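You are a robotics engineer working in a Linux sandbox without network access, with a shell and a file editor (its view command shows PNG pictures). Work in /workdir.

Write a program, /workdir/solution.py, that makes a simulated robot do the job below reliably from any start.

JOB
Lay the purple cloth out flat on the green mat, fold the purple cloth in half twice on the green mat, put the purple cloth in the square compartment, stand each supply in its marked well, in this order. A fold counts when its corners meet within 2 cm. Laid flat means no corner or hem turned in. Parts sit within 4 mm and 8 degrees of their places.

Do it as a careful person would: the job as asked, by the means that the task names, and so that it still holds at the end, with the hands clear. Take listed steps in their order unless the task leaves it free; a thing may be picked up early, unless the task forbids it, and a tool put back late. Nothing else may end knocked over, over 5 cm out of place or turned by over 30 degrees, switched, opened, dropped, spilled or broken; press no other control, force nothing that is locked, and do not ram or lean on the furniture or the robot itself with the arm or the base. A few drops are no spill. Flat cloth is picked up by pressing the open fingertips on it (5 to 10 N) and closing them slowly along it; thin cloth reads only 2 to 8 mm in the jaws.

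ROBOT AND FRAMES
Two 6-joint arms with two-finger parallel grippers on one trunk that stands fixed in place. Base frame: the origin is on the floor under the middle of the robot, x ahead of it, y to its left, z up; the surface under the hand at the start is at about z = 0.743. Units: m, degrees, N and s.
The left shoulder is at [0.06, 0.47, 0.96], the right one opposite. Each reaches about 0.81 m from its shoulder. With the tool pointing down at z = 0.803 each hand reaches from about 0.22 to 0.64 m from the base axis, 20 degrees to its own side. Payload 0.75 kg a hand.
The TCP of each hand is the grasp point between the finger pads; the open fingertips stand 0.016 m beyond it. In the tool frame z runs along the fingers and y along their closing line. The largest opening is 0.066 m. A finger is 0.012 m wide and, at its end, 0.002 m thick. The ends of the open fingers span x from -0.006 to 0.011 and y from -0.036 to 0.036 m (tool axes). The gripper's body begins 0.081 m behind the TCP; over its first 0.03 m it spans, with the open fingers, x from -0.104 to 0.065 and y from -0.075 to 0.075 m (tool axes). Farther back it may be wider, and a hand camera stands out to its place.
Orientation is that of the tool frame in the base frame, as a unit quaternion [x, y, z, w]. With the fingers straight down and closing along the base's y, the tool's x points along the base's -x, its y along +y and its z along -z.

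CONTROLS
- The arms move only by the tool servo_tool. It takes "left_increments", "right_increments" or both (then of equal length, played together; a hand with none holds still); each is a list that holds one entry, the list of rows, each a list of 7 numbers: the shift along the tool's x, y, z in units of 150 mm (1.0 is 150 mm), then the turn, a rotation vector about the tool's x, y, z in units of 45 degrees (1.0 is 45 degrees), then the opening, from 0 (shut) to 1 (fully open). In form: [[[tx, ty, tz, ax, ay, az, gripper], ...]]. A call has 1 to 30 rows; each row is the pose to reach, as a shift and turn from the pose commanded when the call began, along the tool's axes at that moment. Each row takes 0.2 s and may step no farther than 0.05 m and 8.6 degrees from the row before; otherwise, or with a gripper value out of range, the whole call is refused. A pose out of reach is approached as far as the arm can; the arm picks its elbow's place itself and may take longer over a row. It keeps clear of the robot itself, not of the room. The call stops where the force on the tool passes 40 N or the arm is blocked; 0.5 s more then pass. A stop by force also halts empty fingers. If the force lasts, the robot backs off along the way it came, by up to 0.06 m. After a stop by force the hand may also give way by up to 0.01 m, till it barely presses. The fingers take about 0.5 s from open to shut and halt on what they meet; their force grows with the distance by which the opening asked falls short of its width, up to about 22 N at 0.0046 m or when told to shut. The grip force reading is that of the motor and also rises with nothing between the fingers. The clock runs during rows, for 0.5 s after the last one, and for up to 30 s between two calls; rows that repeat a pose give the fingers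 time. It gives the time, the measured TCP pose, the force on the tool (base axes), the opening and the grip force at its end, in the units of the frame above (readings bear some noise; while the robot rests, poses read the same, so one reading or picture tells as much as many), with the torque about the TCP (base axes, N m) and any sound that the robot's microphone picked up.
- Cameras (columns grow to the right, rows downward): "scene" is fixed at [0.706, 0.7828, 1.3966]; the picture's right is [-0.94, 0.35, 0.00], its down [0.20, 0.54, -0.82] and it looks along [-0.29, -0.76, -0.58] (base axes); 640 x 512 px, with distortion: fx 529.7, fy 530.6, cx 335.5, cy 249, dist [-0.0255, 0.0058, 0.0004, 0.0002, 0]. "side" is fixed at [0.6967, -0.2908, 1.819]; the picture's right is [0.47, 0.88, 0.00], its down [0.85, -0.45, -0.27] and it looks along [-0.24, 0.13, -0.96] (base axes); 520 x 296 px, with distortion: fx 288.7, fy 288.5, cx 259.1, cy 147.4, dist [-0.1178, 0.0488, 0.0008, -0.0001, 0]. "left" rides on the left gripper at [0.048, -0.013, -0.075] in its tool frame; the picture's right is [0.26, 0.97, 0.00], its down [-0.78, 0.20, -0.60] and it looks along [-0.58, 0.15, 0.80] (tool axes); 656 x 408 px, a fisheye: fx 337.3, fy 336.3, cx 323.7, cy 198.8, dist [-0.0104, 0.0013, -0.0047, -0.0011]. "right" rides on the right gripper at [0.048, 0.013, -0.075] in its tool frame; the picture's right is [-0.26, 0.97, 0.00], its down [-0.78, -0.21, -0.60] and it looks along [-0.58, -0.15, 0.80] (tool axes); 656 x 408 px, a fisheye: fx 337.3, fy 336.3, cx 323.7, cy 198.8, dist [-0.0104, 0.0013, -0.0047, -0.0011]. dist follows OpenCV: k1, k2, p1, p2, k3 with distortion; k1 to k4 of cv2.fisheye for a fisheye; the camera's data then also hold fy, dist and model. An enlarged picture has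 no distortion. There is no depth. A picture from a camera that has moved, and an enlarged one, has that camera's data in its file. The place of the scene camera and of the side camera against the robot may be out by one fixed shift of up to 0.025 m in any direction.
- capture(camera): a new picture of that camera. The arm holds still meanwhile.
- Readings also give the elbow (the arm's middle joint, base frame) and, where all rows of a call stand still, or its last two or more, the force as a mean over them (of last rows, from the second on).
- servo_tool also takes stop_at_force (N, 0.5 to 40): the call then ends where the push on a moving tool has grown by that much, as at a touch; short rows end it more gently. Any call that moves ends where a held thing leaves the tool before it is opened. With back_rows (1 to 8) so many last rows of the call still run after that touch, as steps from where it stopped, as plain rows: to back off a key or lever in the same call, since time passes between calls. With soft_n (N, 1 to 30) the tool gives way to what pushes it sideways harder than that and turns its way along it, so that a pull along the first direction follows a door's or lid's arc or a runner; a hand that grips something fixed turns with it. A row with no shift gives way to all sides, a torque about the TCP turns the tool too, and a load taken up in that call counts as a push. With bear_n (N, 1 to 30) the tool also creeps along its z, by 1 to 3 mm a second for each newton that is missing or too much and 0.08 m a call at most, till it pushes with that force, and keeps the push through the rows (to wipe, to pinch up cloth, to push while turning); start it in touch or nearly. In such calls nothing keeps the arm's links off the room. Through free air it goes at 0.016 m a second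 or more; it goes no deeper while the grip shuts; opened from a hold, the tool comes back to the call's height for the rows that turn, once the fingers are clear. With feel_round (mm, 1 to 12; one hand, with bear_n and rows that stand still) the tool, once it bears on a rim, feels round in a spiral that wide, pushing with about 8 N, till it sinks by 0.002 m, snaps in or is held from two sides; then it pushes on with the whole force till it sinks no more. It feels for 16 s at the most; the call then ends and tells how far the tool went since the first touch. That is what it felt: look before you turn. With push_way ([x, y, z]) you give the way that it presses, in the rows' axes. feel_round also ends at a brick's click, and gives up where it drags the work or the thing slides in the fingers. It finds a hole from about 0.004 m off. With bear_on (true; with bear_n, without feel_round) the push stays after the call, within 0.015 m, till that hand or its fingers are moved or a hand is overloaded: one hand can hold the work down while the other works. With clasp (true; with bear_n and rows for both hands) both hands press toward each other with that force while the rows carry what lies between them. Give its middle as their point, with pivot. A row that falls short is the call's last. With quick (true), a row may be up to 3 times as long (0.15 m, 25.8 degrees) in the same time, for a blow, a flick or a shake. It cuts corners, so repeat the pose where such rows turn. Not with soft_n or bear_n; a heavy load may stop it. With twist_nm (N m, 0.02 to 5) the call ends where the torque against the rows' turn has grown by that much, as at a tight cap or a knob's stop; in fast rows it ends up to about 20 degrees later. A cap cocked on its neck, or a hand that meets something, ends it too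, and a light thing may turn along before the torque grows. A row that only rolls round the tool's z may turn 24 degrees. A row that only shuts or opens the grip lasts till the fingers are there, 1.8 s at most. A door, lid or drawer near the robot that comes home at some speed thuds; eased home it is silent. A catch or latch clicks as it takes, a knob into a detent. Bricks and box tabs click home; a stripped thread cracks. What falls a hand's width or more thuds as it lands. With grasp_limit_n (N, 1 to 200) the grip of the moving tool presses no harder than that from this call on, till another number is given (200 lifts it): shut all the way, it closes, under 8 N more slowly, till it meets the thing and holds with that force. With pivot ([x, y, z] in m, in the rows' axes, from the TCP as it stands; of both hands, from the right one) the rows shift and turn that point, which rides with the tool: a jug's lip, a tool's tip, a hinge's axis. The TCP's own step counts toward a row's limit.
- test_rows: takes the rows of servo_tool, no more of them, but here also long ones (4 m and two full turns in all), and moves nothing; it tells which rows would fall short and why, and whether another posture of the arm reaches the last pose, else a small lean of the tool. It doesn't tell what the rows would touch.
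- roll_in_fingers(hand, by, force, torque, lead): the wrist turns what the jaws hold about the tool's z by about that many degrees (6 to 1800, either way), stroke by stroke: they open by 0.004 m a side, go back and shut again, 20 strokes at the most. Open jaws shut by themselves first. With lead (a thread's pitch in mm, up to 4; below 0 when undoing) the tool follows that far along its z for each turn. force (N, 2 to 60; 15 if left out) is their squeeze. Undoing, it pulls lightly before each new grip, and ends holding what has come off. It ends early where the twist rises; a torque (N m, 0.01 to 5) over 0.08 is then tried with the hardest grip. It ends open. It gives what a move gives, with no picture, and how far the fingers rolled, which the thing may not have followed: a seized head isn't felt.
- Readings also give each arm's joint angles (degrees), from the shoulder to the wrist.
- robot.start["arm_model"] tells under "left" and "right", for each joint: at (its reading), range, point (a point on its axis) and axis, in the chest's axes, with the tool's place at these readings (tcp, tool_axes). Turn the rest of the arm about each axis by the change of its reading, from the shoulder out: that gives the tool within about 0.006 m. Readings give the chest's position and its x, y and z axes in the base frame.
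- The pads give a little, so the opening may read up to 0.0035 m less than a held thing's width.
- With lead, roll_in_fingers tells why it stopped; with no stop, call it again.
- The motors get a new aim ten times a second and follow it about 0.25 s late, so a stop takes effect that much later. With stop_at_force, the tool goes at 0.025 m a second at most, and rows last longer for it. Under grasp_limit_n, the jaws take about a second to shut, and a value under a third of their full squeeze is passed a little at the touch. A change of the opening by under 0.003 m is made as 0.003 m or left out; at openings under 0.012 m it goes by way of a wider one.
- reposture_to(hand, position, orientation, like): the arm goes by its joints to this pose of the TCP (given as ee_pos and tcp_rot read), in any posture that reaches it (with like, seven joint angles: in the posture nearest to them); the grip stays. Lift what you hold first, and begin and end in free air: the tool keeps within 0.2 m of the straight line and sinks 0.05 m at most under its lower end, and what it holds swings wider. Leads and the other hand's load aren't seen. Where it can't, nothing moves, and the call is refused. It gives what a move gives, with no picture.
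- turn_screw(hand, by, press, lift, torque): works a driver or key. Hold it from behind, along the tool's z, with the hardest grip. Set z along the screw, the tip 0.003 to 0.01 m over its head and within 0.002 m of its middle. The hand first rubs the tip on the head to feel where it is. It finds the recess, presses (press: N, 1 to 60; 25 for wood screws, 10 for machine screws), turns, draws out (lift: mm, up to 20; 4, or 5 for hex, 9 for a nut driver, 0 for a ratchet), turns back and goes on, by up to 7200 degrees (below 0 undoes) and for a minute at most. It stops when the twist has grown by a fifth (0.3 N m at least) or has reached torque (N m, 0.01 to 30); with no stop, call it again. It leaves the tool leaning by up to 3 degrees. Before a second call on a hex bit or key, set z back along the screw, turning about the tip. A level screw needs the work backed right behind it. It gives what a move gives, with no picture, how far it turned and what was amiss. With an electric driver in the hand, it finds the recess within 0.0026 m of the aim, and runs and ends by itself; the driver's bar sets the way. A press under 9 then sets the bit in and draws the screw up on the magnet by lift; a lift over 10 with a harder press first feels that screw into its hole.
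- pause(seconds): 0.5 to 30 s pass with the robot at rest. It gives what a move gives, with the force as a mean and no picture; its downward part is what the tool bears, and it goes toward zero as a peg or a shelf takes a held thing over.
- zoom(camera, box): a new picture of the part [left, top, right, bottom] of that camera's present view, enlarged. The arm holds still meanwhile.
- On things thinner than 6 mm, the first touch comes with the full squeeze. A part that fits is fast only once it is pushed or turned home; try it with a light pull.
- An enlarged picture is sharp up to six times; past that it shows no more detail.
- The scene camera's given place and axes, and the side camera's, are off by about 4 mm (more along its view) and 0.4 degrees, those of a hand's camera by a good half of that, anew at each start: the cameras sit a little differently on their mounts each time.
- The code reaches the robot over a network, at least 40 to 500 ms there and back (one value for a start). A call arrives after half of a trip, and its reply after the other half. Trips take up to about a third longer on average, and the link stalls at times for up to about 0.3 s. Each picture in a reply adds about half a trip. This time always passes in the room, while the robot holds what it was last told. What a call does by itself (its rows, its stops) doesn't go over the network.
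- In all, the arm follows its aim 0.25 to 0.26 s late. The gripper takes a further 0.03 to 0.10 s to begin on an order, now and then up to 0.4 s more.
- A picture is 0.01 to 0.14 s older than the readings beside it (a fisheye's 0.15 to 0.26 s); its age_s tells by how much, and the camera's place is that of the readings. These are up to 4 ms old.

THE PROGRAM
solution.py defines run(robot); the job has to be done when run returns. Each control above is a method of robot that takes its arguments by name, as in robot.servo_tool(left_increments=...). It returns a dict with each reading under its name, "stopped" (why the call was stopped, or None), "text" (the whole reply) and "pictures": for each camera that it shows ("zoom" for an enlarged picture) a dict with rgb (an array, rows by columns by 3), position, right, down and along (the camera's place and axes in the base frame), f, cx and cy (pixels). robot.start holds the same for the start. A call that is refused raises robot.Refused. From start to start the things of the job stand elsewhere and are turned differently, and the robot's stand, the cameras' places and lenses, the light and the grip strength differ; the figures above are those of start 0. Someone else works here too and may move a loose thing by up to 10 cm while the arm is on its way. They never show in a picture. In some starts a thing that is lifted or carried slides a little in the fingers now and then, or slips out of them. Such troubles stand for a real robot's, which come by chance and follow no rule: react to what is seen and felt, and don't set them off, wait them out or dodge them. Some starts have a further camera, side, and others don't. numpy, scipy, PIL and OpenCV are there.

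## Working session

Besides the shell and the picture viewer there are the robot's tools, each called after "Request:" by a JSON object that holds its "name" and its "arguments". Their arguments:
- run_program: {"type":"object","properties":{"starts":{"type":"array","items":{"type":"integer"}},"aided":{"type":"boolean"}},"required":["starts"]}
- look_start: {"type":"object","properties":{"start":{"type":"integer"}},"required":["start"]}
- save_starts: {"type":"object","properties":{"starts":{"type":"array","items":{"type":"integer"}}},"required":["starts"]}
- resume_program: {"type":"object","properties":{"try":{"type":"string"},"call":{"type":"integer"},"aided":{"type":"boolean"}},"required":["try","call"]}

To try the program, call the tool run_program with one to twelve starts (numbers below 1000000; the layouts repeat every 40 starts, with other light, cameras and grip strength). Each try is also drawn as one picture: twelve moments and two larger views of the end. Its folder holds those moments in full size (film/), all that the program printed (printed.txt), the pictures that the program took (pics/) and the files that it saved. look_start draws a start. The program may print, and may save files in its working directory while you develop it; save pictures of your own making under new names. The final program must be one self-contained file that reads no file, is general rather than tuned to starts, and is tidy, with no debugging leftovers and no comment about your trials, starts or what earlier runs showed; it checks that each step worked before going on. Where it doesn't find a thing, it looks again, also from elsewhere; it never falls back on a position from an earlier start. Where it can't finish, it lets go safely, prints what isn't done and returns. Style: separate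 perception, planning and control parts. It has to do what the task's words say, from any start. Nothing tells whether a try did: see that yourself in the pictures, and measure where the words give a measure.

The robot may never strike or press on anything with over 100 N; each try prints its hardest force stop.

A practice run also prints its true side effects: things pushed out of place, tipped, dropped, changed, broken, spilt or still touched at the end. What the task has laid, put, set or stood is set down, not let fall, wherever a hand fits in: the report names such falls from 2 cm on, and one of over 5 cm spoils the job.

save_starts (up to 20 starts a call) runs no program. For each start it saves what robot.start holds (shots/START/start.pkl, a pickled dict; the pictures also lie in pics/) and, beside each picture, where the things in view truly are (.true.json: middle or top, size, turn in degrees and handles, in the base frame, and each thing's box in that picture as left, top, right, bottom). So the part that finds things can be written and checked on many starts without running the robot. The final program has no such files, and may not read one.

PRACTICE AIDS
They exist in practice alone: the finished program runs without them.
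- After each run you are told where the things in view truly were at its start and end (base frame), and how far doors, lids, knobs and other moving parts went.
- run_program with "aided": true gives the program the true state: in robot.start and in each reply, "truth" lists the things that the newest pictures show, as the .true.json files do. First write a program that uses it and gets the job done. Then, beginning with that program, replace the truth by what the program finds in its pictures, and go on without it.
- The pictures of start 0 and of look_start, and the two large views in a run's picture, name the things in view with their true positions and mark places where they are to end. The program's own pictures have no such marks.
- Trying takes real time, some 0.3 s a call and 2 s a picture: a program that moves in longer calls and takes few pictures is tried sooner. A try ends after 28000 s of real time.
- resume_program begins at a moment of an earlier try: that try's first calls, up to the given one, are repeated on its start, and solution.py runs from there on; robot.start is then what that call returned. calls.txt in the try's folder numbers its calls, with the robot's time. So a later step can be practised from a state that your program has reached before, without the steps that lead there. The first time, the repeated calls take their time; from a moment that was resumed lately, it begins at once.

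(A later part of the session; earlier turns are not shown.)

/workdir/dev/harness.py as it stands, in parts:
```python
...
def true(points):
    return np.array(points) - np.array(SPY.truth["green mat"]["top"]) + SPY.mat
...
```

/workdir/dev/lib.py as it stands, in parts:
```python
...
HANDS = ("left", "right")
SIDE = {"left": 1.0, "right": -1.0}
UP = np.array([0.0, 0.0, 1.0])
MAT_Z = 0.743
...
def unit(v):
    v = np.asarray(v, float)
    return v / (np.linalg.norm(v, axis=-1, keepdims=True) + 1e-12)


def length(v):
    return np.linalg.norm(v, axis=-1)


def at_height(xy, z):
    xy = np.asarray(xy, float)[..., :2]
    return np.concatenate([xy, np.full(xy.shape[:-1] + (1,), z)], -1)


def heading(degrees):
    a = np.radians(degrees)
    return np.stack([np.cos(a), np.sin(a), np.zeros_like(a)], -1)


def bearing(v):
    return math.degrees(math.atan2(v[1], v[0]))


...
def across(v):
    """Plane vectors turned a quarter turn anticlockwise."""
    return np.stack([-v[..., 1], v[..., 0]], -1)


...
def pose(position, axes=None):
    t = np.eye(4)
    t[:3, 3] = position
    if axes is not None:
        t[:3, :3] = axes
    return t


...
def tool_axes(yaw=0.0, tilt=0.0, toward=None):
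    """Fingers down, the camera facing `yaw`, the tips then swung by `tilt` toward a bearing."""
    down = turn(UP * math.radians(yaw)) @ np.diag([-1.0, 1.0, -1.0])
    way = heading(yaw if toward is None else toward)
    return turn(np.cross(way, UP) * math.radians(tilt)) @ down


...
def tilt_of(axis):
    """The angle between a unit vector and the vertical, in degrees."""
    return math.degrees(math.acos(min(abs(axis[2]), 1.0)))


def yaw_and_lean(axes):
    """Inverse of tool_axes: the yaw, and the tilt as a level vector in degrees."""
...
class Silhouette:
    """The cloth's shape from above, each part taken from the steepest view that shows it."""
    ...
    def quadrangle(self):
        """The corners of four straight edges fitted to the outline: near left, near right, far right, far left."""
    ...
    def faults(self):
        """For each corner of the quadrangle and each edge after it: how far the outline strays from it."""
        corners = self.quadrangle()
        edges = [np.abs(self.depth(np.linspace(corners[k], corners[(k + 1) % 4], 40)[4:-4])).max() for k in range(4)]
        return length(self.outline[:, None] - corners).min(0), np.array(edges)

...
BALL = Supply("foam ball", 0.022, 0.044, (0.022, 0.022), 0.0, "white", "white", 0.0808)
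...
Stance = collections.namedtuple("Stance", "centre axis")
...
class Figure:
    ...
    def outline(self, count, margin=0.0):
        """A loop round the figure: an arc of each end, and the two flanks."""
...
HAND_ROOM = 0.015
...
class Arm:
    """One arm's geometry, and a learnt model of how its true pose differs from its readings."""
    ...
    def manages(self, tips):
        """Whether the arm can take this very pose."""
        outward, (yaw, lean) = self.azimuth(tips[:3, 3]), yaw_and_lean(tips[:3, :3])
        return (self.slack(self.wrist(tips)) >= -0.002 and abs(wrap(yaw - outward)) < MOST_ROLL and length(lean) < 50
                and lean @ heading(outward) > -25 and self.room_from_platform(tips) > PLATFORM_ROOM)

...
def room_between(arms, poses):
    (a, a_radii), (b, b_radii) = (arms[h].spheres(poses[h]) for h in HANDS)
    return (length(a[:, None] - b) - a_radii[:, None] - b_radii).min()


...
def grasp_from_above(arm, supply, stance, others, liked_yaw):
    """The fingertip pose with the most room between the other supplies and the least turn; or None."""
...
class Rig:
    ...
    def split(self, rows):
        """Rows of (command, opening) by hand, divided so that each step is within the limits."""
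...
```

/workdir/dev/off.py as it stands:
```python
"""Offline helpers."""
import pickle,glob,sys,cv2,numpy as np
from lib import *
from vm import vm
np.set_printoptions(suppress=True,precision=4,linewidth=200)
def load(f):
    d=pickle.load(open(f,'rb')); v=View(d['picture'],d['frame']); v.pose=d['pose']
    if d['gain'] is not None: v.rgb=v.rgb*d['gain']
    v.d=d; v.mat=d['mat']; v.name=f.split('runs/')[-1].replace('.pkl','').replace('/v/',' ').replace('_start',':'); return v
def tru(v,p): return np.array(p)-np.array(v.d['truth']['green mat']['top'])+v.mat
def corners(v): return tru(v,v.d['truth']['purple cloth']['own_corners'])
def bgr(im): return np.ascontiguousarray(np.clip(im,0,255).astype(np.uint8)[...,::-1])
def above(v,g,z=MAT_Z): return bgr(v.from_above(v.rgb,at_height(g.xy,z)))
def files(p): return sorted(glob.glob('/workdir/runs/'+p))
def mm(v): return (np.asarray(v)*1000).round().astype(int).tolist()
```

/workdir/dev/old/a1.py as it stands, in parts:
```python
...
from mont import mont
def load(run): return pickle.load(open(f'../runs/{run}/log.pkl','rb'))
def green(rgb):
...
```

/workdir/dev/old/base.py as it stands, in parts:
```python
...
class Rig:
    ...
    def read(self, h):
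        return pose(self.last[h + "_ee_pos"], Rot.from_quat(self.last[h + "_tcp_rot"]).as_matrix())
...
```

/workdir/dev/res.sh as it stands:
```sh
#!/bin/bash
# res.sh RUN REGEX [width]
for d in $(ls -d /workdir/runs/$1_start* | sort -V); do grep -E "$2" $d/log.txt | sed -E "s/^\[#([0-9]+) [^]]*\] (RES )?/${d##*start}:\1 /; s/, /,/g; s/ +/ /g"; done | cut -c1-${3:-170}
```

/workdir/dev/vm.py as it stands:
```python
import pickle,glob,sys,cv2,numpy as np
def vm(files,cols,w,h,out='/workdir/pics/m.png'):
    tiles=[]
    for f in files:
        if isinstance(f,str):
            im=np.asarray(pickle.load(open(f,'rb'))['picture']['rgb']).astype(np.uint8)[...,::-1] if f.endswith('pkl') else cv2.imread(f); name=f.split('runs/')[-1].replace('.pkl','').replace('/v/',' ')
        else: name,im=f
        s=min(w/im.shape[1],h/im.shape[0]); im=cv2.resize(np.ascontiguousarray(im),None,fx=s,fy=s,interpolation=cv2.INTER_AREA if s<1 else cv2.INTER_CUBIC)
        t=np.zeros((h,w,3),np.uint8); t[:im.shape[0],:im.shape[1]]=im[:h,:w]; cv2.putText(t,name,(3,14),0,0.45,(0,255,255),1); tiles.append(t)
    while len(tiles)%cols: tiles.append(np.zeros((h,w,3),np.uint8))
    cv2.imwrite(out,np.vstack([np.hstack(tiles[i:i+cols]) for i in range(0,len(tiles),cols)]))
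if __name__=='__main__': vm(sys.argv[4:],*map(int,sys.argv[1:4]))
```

```bash
cd /workdir/dev; ./res.sh 029 "RES (entered .* 18.0|SETBACK)" 135 | sed -e 's/entered //; s/ 18.0 / /; s/thread //; s/ribbon //' | head -60; echo; ./res.sh 029 "RES seated" 100 | sed -e 's/seated //; s/thread //; s/ribbon //' | grep -E "False|true \[[^]]*\] ([2-9]|[1-9][0-9])"
```

```text
0:444 SETBACK the glue pot would not go into its well
0:538 SETBACK the bobbin would not go into its well
1:317 SETBACK the purple cloth was not found
1:321 SETBACK the purple cloth was not found
2:496 SETBACK the bobbin does not stand in its well
2:648 SETBACK the bobbin is no longer where it was
2:658 SETBACK the bobbin is no longer where it was
2:668 SETBACK the bobbin is no longer where it was
3:686 SETBACK the cloth could not be laid flat
4:293 SETBACK both layers of the cloth could not be picked up
4:548 glue pot depth 9 tilt 1 0.91 true 10 2 [ 2. 0. -2.] {'r': [-0.2,0.3,-1.4]} [1,-1,0.0]
4:579 pin tube depth 7 tilt 1 0.91 true 7 2 [ 2. 1. -2.] {'r': [0.4,-0.4,0.1]} [1,0,0.0]
4:608 bobbin depth 9 tilt 3 0.85 true 7 6 [-1. 3. -1.] {'r': [0.2,2.0,-0.6]} [0,0,0.0]
4:613 SETBACK the bobbin does not stand in its well
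4:647 foam ball depth 5 tilt 0 0.73 true 5 23 [ 0. -0. 0.] {'r': [1.5,0.6,2.6]} [0,0,0.0]
4:678 roll depth 9 tilt 4 0.97 true 9 8 [-0. 2. -1.] {'r': [-1.2,1.0,-1.9]} [1,0,0.0]
5:269 SETBACK both layers of the cloth could not be picked up
5:526 glue pot depth 9 tilt 1 0.9 true 10 2 [ 2. 1. -3.] {'r': [-0.6,0.5,-1.5]} [-1,0,-0.0]
5:531 SETBACK the pin tube is out of reach
5:561 roll depth 6 tilt 9 0.93 true 5 14 [-2. 2. 3.] {'r': [0.1,2.1,0.7]} [-2,1,-0.0]
5:566 SETBACK the roll does not stand in its well
5:601 pin tube depth 9 tilt 0 1.0 true 9 0 [ 1. -0. -3.] {'r': [-1.4,-0.4,-0.8]} [0,-1,-0.0]
5:632 bobbin depth 12 tilt 1 0.85 true 11 4 [ 2. 1. -2.] {'r': [-1.2,0.1,-2.0]} [-1,0,-0.0]
5:637 SETBACK the foam ball is out of reach
5:647 SETBACK the foam ball is out of reach
5:657 SETBACK the foam ball is out of reach
6:340 SETBACK both layers of the cloth could not be picked up
6:531 SETBACK the purple cloth was not found
8:370 SETBACK the roll does not stand in its well
8:430 SETBACK the bobbin would not go into its well
8:525 SETBACK the glue pot is no longer where it was
 say("RES SETBACK",why); retreat(rig,mat); stances = {}
9:489 SETBACK the roll does not stand in its well
10:179 SETBACK both layers of the cloth could not be picked up
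10:418 SETBACK both layers of the cloth could not be picked up
13:161 SETBACK both layers of the cloth could not be picked up
13:482 SETBACK both layers of the cloth could not be picked up
15:483 bobbin depth -1 tilt 8 0.65 true 5 8 [-2. 2. -1.] {'r': [0.3,3.3,1.2]} [0,1,0.0]
15:491 bobbin depth 3 tilt 0 0.93 true 1 4 [-5. -3. 11.] {'r': [1.1,1.4,4.3]} [0,1,0.0]
15:499 bobbin depth 3 tilt 5 0.95 true 1 3 [-1. -0. 10.] {'r': [1.9,1.2,5.3]} [0,-1,0.0]
15:507 bobbin depth 2 tilt 4 0.93 true 0 2 [ 1. -2. 14.] {'r': [4.0,1.5,5.8]} [0,-1,0.0]
15:508 SETBACK the bobbin would not go into its well
15:541 foam ball depth 7 tilt 0 0.67 true 7 1 [-0. 0. 1.] {'r': [1.1,1.6,0.9]} [0,0,0.0]
15:573 glue pot depth 11 tilt 2 0.92 true 11 2 [ 2. 0. -3.] {'r': [-0.8,0.2,-3.0]} [1,-2,0.0]
15:604 roll depth 9 tilt 2 0.98 true 8 6 [ 1. 1. -1.] {'r': [-0.9,0.5,-0.6]} [1,-1,0.0]
15:634 pin tube depth 12 tilt 1 1.0 true 12 2 [ 4. 1. -0.] {'r': [0.2,0.5,-2.5]} [2,-1,0.0]
15:639 SETBACK the bobbin is out of reach
15:643 SETBACK the bobbin is out of reach
15:647 SETBACK the bobbin is out of reach

2:495 bobbin False ([2,2,-1],1,0.34) true [0,1,0] 0
4:612 bobbin False ([1,1,-4],0,0.92) true [-1,-1,0] 0
4:651 foam ball True ([1,1,0],0,1.0) true [0,1,0] 26
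5:565 roll False ([2,-4,3],2,1.0) true [0,-2,0] 0
8:369 roll False ([0,2,4],0,0.35) true [-1,2,8] 22
8:473 foam ball True ([1,0,0],0,1.0) true [-1,0,0] 26
9:488 roll False ([1,3,7],1,0.74) true [-1,2,9] 28
```

```bash
cd /workdir/dev; grep -h "RES survey" ../runs/029_start5/log.txt | cut -c1-100 | awk 'NR<=5 || /ball/' | head -8; grep -c "held thing left" ../runs/0{29,3?}_*/log.txt | grep -v ":0" | tr '\n' ' ' | sed 's#../runs/##g; s#/log.txt##g'; echo; grep "held thing left" ../runs/029_*/log.txt | cut -c9-150 | head -5; cat > /tmp/r.py <<'E'
from off import *
import json
c=pickle.load(open('/workdir/runs/029_start5/ck_cal.pkl','rb'))
arms={}
for h in HANDS:
    a=Arm.__new__(Arm); a.__dict__.update(c['arms'][h]); arms[h]=a
TN=("small glue pot", "blue pin tube", "red ribbon roll", "gold thread bobbin", "small foam ball")
P=[]
for n in range(20):
    T={}
    for f in glob.glob('/workdir/shots/%d/**/*.true.json'%n,recursive=True):
        d=json.load(open(f)); d=d if isinstance(d,list) else d.get('things',d)
        for t in d: T[t['name']]=t
    P+=[T[k]['centre'][:2]+[T['green mat']['top'][0]] for k in TN if k in T]
P=np.array(P); print(P.min(0),P.max(0),(P[:,0]-P[:,2]).min(),(P[:,0]-P[:,2]).max())
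print([np.round(c['truth'][k]['centre'],3) for k in TN])
for y in (0.1,0.2,0.3,0.4,0.5):
    print(y,[ (lambda t: None if t is None else (round(yaw_and_lean(t[:3,:3])[0]),round(tilt_of(t[:3,2]))))(grasp_from_above(arms['left'],BALL,Stance(np.array([x,y,0.762]),UP),{},-50)) for x in (0.18,0.2,0.22,0.24,0.26)])
def pair(centre,line,half,flip):
    for tl,tr in sorted(itertools.product(range(0,43,3),repeat=2),key=lambda p:3*p[0]**2+p[1]**2):
        hold={}
        for h,t in zip(HANDS,(tl,tr)):
            inward=bearing(-SIDE[h]*line)
            hold[h]=pose(at_height(centre,MAT_Z)+SIDE[h]*line*half,tool_axes(inward+180*(h in flip),t,inward))
        if all(arms[h].manages(hold[h]) for h in HANDS) and room_between(arms,hold)>HAND_ROOM: return tl,tr
for x in (0.405,0.495):
  for y in (-0.06,-0.02): print(x,y,[pair([x,y],heading(90),0.068,f) for f in ((),("left",),("right",),HANDS)])
E
python3 - < /tmp/r.py
```

```text
[#497 807s r2295] RES survey glue pot [0.36, 0.31] None
[#497 807s r2295] RES survey pin tube [0.4, 0.41] [-240, -240, -14]
[#497 807s r2296] RES survey ribbon roll [0.94, 0.85] [1, 1, 0]
[#497 807s r2296] RES survey thread bobbin [0.63, 0.37] [0, 1, 0]
[#497 807s r2296] RES survey foam ball [0.71] [-280, 49, 0]
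[#535 880s r2397] RES survey foam ball [0.72] [-281, 48, 0]
[#570 943s r2488] RES survey foam ball [0.69] [-299, 27, 0]
[#641 1079s r2682] RES survey foam ball [0.68] [-300, 27, 0]
029_start0:4 029_start1:2 029_start10:7 029_start13:5 029_start15:5 029_start2:5 029_start3:7 029_start4:7 029_start5:9 029_start6:7 029_start8:3 029_start9:6 031_start13:1 032_start41:2 032_start42:1 032_start44:3 032_start45:8 032_start46:3 032_start47:8 032_start50:3 032_start51:3 032_start52:2 032_start53:10 032_start54:2 032_start56:2 033_start47:5 033_start50:6 033_start51:2 033_start52:4 033_start53:3 033_start81:2 033_start82:5 033_start84:3 033_start86:5 033_start88:4 033_start96:2 034_start120:5 034_start121:2 034_start122:6 034_start123:2 034_start124:5 034_start126:3 034_start129:1 034_start130:2 034_start132:3 034_start133:2 
029_start0/log.txt:[#31 39s r121] REPLY servo_tool ['stopped in row 3 (left hand): the held thing left the tool; the commanded pose is now the
029_start0/log.txt:[#83 125s r371] REPLY servo_tool ['stopped in row 6 (left hand): the held thing left the tool; the commanded pose is now th
029_start0/log.txt:[#170 281s r823] REPLY servo_tool ['stopped in row 6 (left hand): the held thing left the tool; the commanded pose is now t
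029_start0/log.txt:[#277 454s r1381] REPLY servo_tool ['stopped in row 6 (right hand): the held thing left the tool; the commanded pose is now
029_start1/log.txt:[#150 248s r682] REPLY servo_tool ['stopped in row 1 (left hand): the held thing left the tool; the commanded pose is now t
[0.234 0.205 0.375] [0.538 0.489 0.525] -0.17600000000000005 0.050000000000000044
[array([0.32 , 0.236, 0.761]), array([0.337, 0.332, 0.764]), array([0.239, 0.245, 0.755]), array([0.234, 0.366, 0.76 ]), array([0.405, 0.425, 0.762])]
0.1 [None, (170, 30), (-20, 14), (-40, 4), (-50, 0)]
0.2 [None, (170, 30), (-20, 12), (-40, 4), (-50, 0)]
0.3 [None, (170, 30), (-20, 12), (-40, 4), (-50, 0)]
0.4 [None, None, (-20, 12), (-30, 0), (-50, 0)]
0.5 [None, (160, 30), (-20, 12), (-30, 0), (-50, 0)]
0.405 -0.06 [(12, 33), (6, 21), (9, 21), (3, 9)]
0.405 -0.02 [(12, 33), (6, 21), (9, 21), (3, 9)]
0.495 -0.06 [(18, 30), (15, 15), (18, 9), (15, 0)]
0.495 -0.02 [(12, 33), (6, 21), (9, 21), (6, 6)]
```

```bash
cd /workdir/dev; cat > /tmp/c.py <<'E'
from off import *
import re,multiprocessing as mp
def width(s,o,b=0.005):
    r=s.outline@o; return np.ptp(s.outline[r>r.max()-b]@across(o))
def one(a):
    r,n=a; out=[]
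    fs=[f for f in sorted(glob.glob(r+'/v/*_s*.pkl')) if n-1<=int(f.split('/')[-1][:3])<=n]; vs=[load(f) for f in fs]
    if len(vs)<2: return out
    s=Silhouette(vs,vs[0].mat); q=s.quadrangle(); b=s.faults()[0]; ss=[Silhouette([v],v.mat,0.25) for v in vs]; cs=corners(vs[-1])
    for k in range(4):
        if 0.0055<b[k]<0.019:
            o=unit(q[k]-q.mean(0)); d=cs[length(cs[:,:2]-q[k]).argmin()]-at_height(q[k],MAT_Z)
            out.append(mm([-d[:2]@o,d[2],b[k],width(s,o)]+[width(t,o) for t in ss]+[q[k]@o-(t.outline@o).max() for t in ss]))
    return out
jobs=[]
for r in files('03[234]_*/'):
    ns=[int(m) for m in re.findall(r"\[#(\d+) [^\]]*\] RES   smoothed [02]",open(r+'log.txt').read())]; jobs+=[(r,n) for n in ns]
R=np.array(sum(map(one,jobs),[])); print(len(jobs)); R=R[R[:,0].argsort()]
print("inward z blunt w wscene wside dscene dside"); print(" | ".join(" ".join(map(str,r)) for r in R))
E
time python3 - < /tmp/c.py
```

```text
72
inward z blunt w wscene wside dscene dside
-27 0 10 15 10 15 10 -28 | -25 1 11 17 12 16 -24 -25 | -12 -2 7 11 14 11 -9 -10 | -8 16 6 18 15 17 -7 -11 | 2 1 7 11 11 13 5 5 | 2 12 6 15 9 15 5 5 | 2 1 6 15 12 20 5 6 | 2 12 6 19 10 20 6 6 | 2 1 7 15 10 17 5 6 | 3 3 6 17 10 19 5 4 | 3 1 6 12 12 12 6 5 | 3 1 6 13 13 15 5 7 | 3 2 8 10 10 10 4 5 | 3 1 6 13 13 13 6 6 | 3 1 7 15 11 17 5 7 | 3 1 6 13 13 13 6 6 | 3 12 6 20 16 18 4 5 | 3 5 7 13 10 13 3 4 | 4 2 8 15 13 15 5 7 | 4 1 6 15 12 13 6 6 | 4 -19 8 26 26 24 12 7 | 4 1 6 17 13 17 5 6 | 4 7 6 14 13 13 0 5 | 5 1 8 15 13 15 7 8 | 5 1 13 25 29 21 6 2 | 5 2 6 13 12 13 6 6 | 5 14 6 20 9 21 -1 6 | 5 6 6 17 17 17 8 6 | 5 4 6 15 15 15 6 3 | 5 9 6 13 9 13 4 5 | 5 6 6 14 13 13 3 5 | 5 6 6 17 18 15 8 5 | 5 8 6 15 18 14 8 4 | 5 1 8 15 15 16 7 6 | 5 2 7 13 11 11 7 6 | 5 5 6 20 17 19 7 5 | 5 1 8 17 17 17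 7 8 | 6 2 9 15 12 15 8 9 | 6 1 6 14 11 14 6 6 | 6 15 9 17 11 17 0 9 | 6 6 7 15 18 16 8 7 | 6 1 8 15 13 15 7 6 | 6 -2 6 15 13 17 5 6 | 6 7 6 15 14 17 5 6 | 6 1 8 12 12 12 8 7 | 6 1 8 15 13 15 7 7 | 6 1 10 14 12 13 8 10 | 7 3 6 16 15 17 -6 2 | 7 1 11 13 11 15 9 11 | 7 1 9 13 11 13 9 9 | 7 13 9 16 13 16 13 8 | 8 15 10 24 11 24 2 11 | 9 12 6 14 12 14 1 6 | 9 13 9 15 24 11 11 5 | 9 17 8 24 9 22 0 8 | 10 2 13 12 13 15 13 13 | 10 12 7 18 12 17 7 6 | 10 2 14 14 13 13 13 13 | 10 2 6 13 14 14 2 6 | 11 20 9 8 17 8 14 4 | 11 19 9 17 20 19 14 6 | 12 14 8 23 15 19 -2 8 | 13 16 8 20 8 21 -4 8 | 13 21 10 17 26 17 15 8 | 13 12 8 23 12 23 4 8 | 13 16 8 24 13 24 101 8 | 13 16 9 24 8 24 133 7 | 14 16 8 24 26 22 7 7 | 14 14 10 25 11 26 14 9 | 14 12 6 14 12 14 6 6 | 15 22 7 20 12 19 113 7 | 16 23 7 16 14 16 102 7 | 16 7 14 34 146 29 320 13 | 19 1 14 34 32 36 13 11 | 19 1 11 23 15 23 198 9 | 20 1 9 32 26 34 8 8 | 20 1 11 24 22 24 6 8 | 20 1 12 30 30 33 12 10 | 20 7 15 20 27 18 16 14 | 22 25 17 42 34 36 18 16 | 23 1 12 15 16 17 179 12 | 24 1 15 35 33 36 13 13 | 24 3 13 14 185 14 138 9 | 24 1 14 32 34 31 16 14 | 25 1 15 35 32 36 14 14 | 25 1 14 32 37 33 15 13 | 26 1 17 24 18 38 15 15 | 26 1 15 33 33 32 14 15 | 27 1 17 41 17 44 15 16 | 30 1 17 31 29 19 15 16 | 40 15 6 21 21 21 4 5
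real	0m40.613s
user	0m34.953s
sys	0m4.226s
```

```bash
cd /workdir/dev; python3 - <<'E'
import re,glob
out=[]
for f in sorted(glob.glob('/workdir/runs/0[23]*/log.txt')):
    if int(f.split('/')[-2][:3])<29: continue
    cur=None
    for l in open(f):
        m=re.search(r"RES   (faults|smoothed \d) (\[\[.*?\]\]) (\[.*?\])",l)
        if not m: continue
        b,w=eval(m[2]); s=eval(m[3]); t="%d/%d/%d"%(max(b),max(w),min(s)-330)
        if m[1]=='faults': cur=[t]; out.append(cur)
        else: cur.append(t)
print(sum(len(c)==2 for c in out),"one-round;", " | ".join(" ".join(c) for c in out if len(c)>2))
E
```

```text
15 one-round; 10/3/3 6/3/3 8/3/2 | 7/4/-34 8/16/-44 9/12/-36 8/11/-55 | 9/6/-10 4/8/-11 8/3/2 | 16/7/-29 4/5/-32 16/21/-31 8/22/-27 | 16/4/3 15/5/1 12/4/-3 13/3/-1 | 6/3/-41 6/5/-42 5/3/-40 6/4/-44 4/6/-40 5/3/-48 | 9/8/-1 7/3/-3 6/3/0 | 23/9/-20 12/5/-23 13/3/2 12/4/-1 | 6/9/-27 12/3/-1 13/3/3 5/2/3 | 20/10/-12 9/5/-10 15/7/-5 13/8/-7 | 22/12/-41 23/13/-45 10/7/-53 20/14/-47 | 14/6/-4 12/5/-10 14/11/-16 9/5/-13 8/5/-11 10/4/-14 | 19/9/-16 15/8/-14 9/9/-22 10/5/-17 9/4/-20 11/5/-22 | 14/9/-16 15/8/-19 12/6/-17 12/6/-20 | 20/7/-19 14/4/-21 13/8/-27 13/6/-20 | 14/6/-19 14/8/-24 15/5/-25 13/6/-24 12/5/-26 13/5/-23 | 21/6/-23 12/7/-26 11/5/-23 11/5/-32 | 16/5/-5 10/6/-4 8/3/0 | 12/5/-46 11/6/-42 12/3/1 12/3/-1 | 15/3/-2 6/4/-6 6/3/-1 | 17/4/0 5/4/-2 6/3/6 | 30/7/-50 25/10/-50 25/3/-3 18/3/1 16/3/2 16/4/2 | 22/5/1 20/4/2 20/2/3 20/3/2 | 32/12/-37 28/9/-35 26/14/-20 25/20/-26 | 21/4/0 9/3/-5 12/3/3 9/2/5 9/2/4 7/2/4 | 14/3/1 15/5/-2 15/2/2 15/2/3 | 24/5/3 10/4/3 11/5/3 9/4/2 | 6/4/-26 8/6/-2 8/6/1 | 15/3/4 5/3/1 5/2/2 | 12/6/0 5/5/2 3/4/2 | 8/4/-40 10/4/-26 5/3/-3 | 9/11/-10 11/8/-6 7/4/2 | 23/8/-25 21/3/-3 20/3/2 20/3/2 | 21/4/-1 17/3/0 18/3/1 10/3/-1 11/3/2 11/3/1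 | 5/3/-37 6/3/-43 3/3/-41 5/3/-44 3/3/-39 5/3/-43 | 14/6/-6 6/6/-5 3/5/-2 | 31/13/-40 27/13/-39 37/16/-3 33/14/-2 27/11/-5 33/15/-4 | 18/3/-16 14/4/-15 13/3/0 14/4/-1 | 13/3/2 8/3/2 12/3/4 8/3/4 | 13/4/-9 6/4/-6 5/3/2 | 14/5/-4 4/6/-6 5/3/1 | 16/10/-49 10/6/-51 13/6/-49 11/14/-48 | 12/3/-3 8/3/-3 9/3/1 6/3/-3 | 8/6/-1 8/5/-2 5/3/4 | 13/3/1 6/3/0 7/4/1 | 25/7/-6 21/7/-9 21/7/-5 22/7/-7 | 7/4/-1 4/3/-4 4/3/0 | 4/4/-2 3/7/-4 3/5/0 | 8/4/-21 7/4/-18 5/3/2 | 15/5/0 12/3/2 13/3/2 11/3/3 10/3/4 11/3/3 | 20/11/-5 15/3/-3 16/5/0 14/3/-8 | 21/5/0 20/5/0 22/6/2 26/7/0 | 11/6/-9 8/5/-12 8/3/3 | 13/4/-43 13/5/-42 5/3/-2 | 11/6/-28 9/6/-22 5/3/-2 | 10/6/-1 7/6/0 4/4/3 | 8/3/1 9/3/4 6/3/5 | 12/12/-45 8/5/-42 4/5/-5 | 30/10/-16 28/9/-10 24/8/-2 26/8/-9 | 25/13/1 7/8/-11 10/5/-1 7/6/0 | 32/19/-23 26/7/-21 26/8/0 20/4/-1 20/3/0 19/3/-1 | 23/7/2 10/3/1 9/2/4 9/3/5 8/2/3 | 25/9/-16 32/15/-9 21/7/-5 23/10/-6 | 23/7/-15 24/10/-21 21/7/-4 20/7/-5 | 4/5/-2 5/4/-6 4/3/1
```

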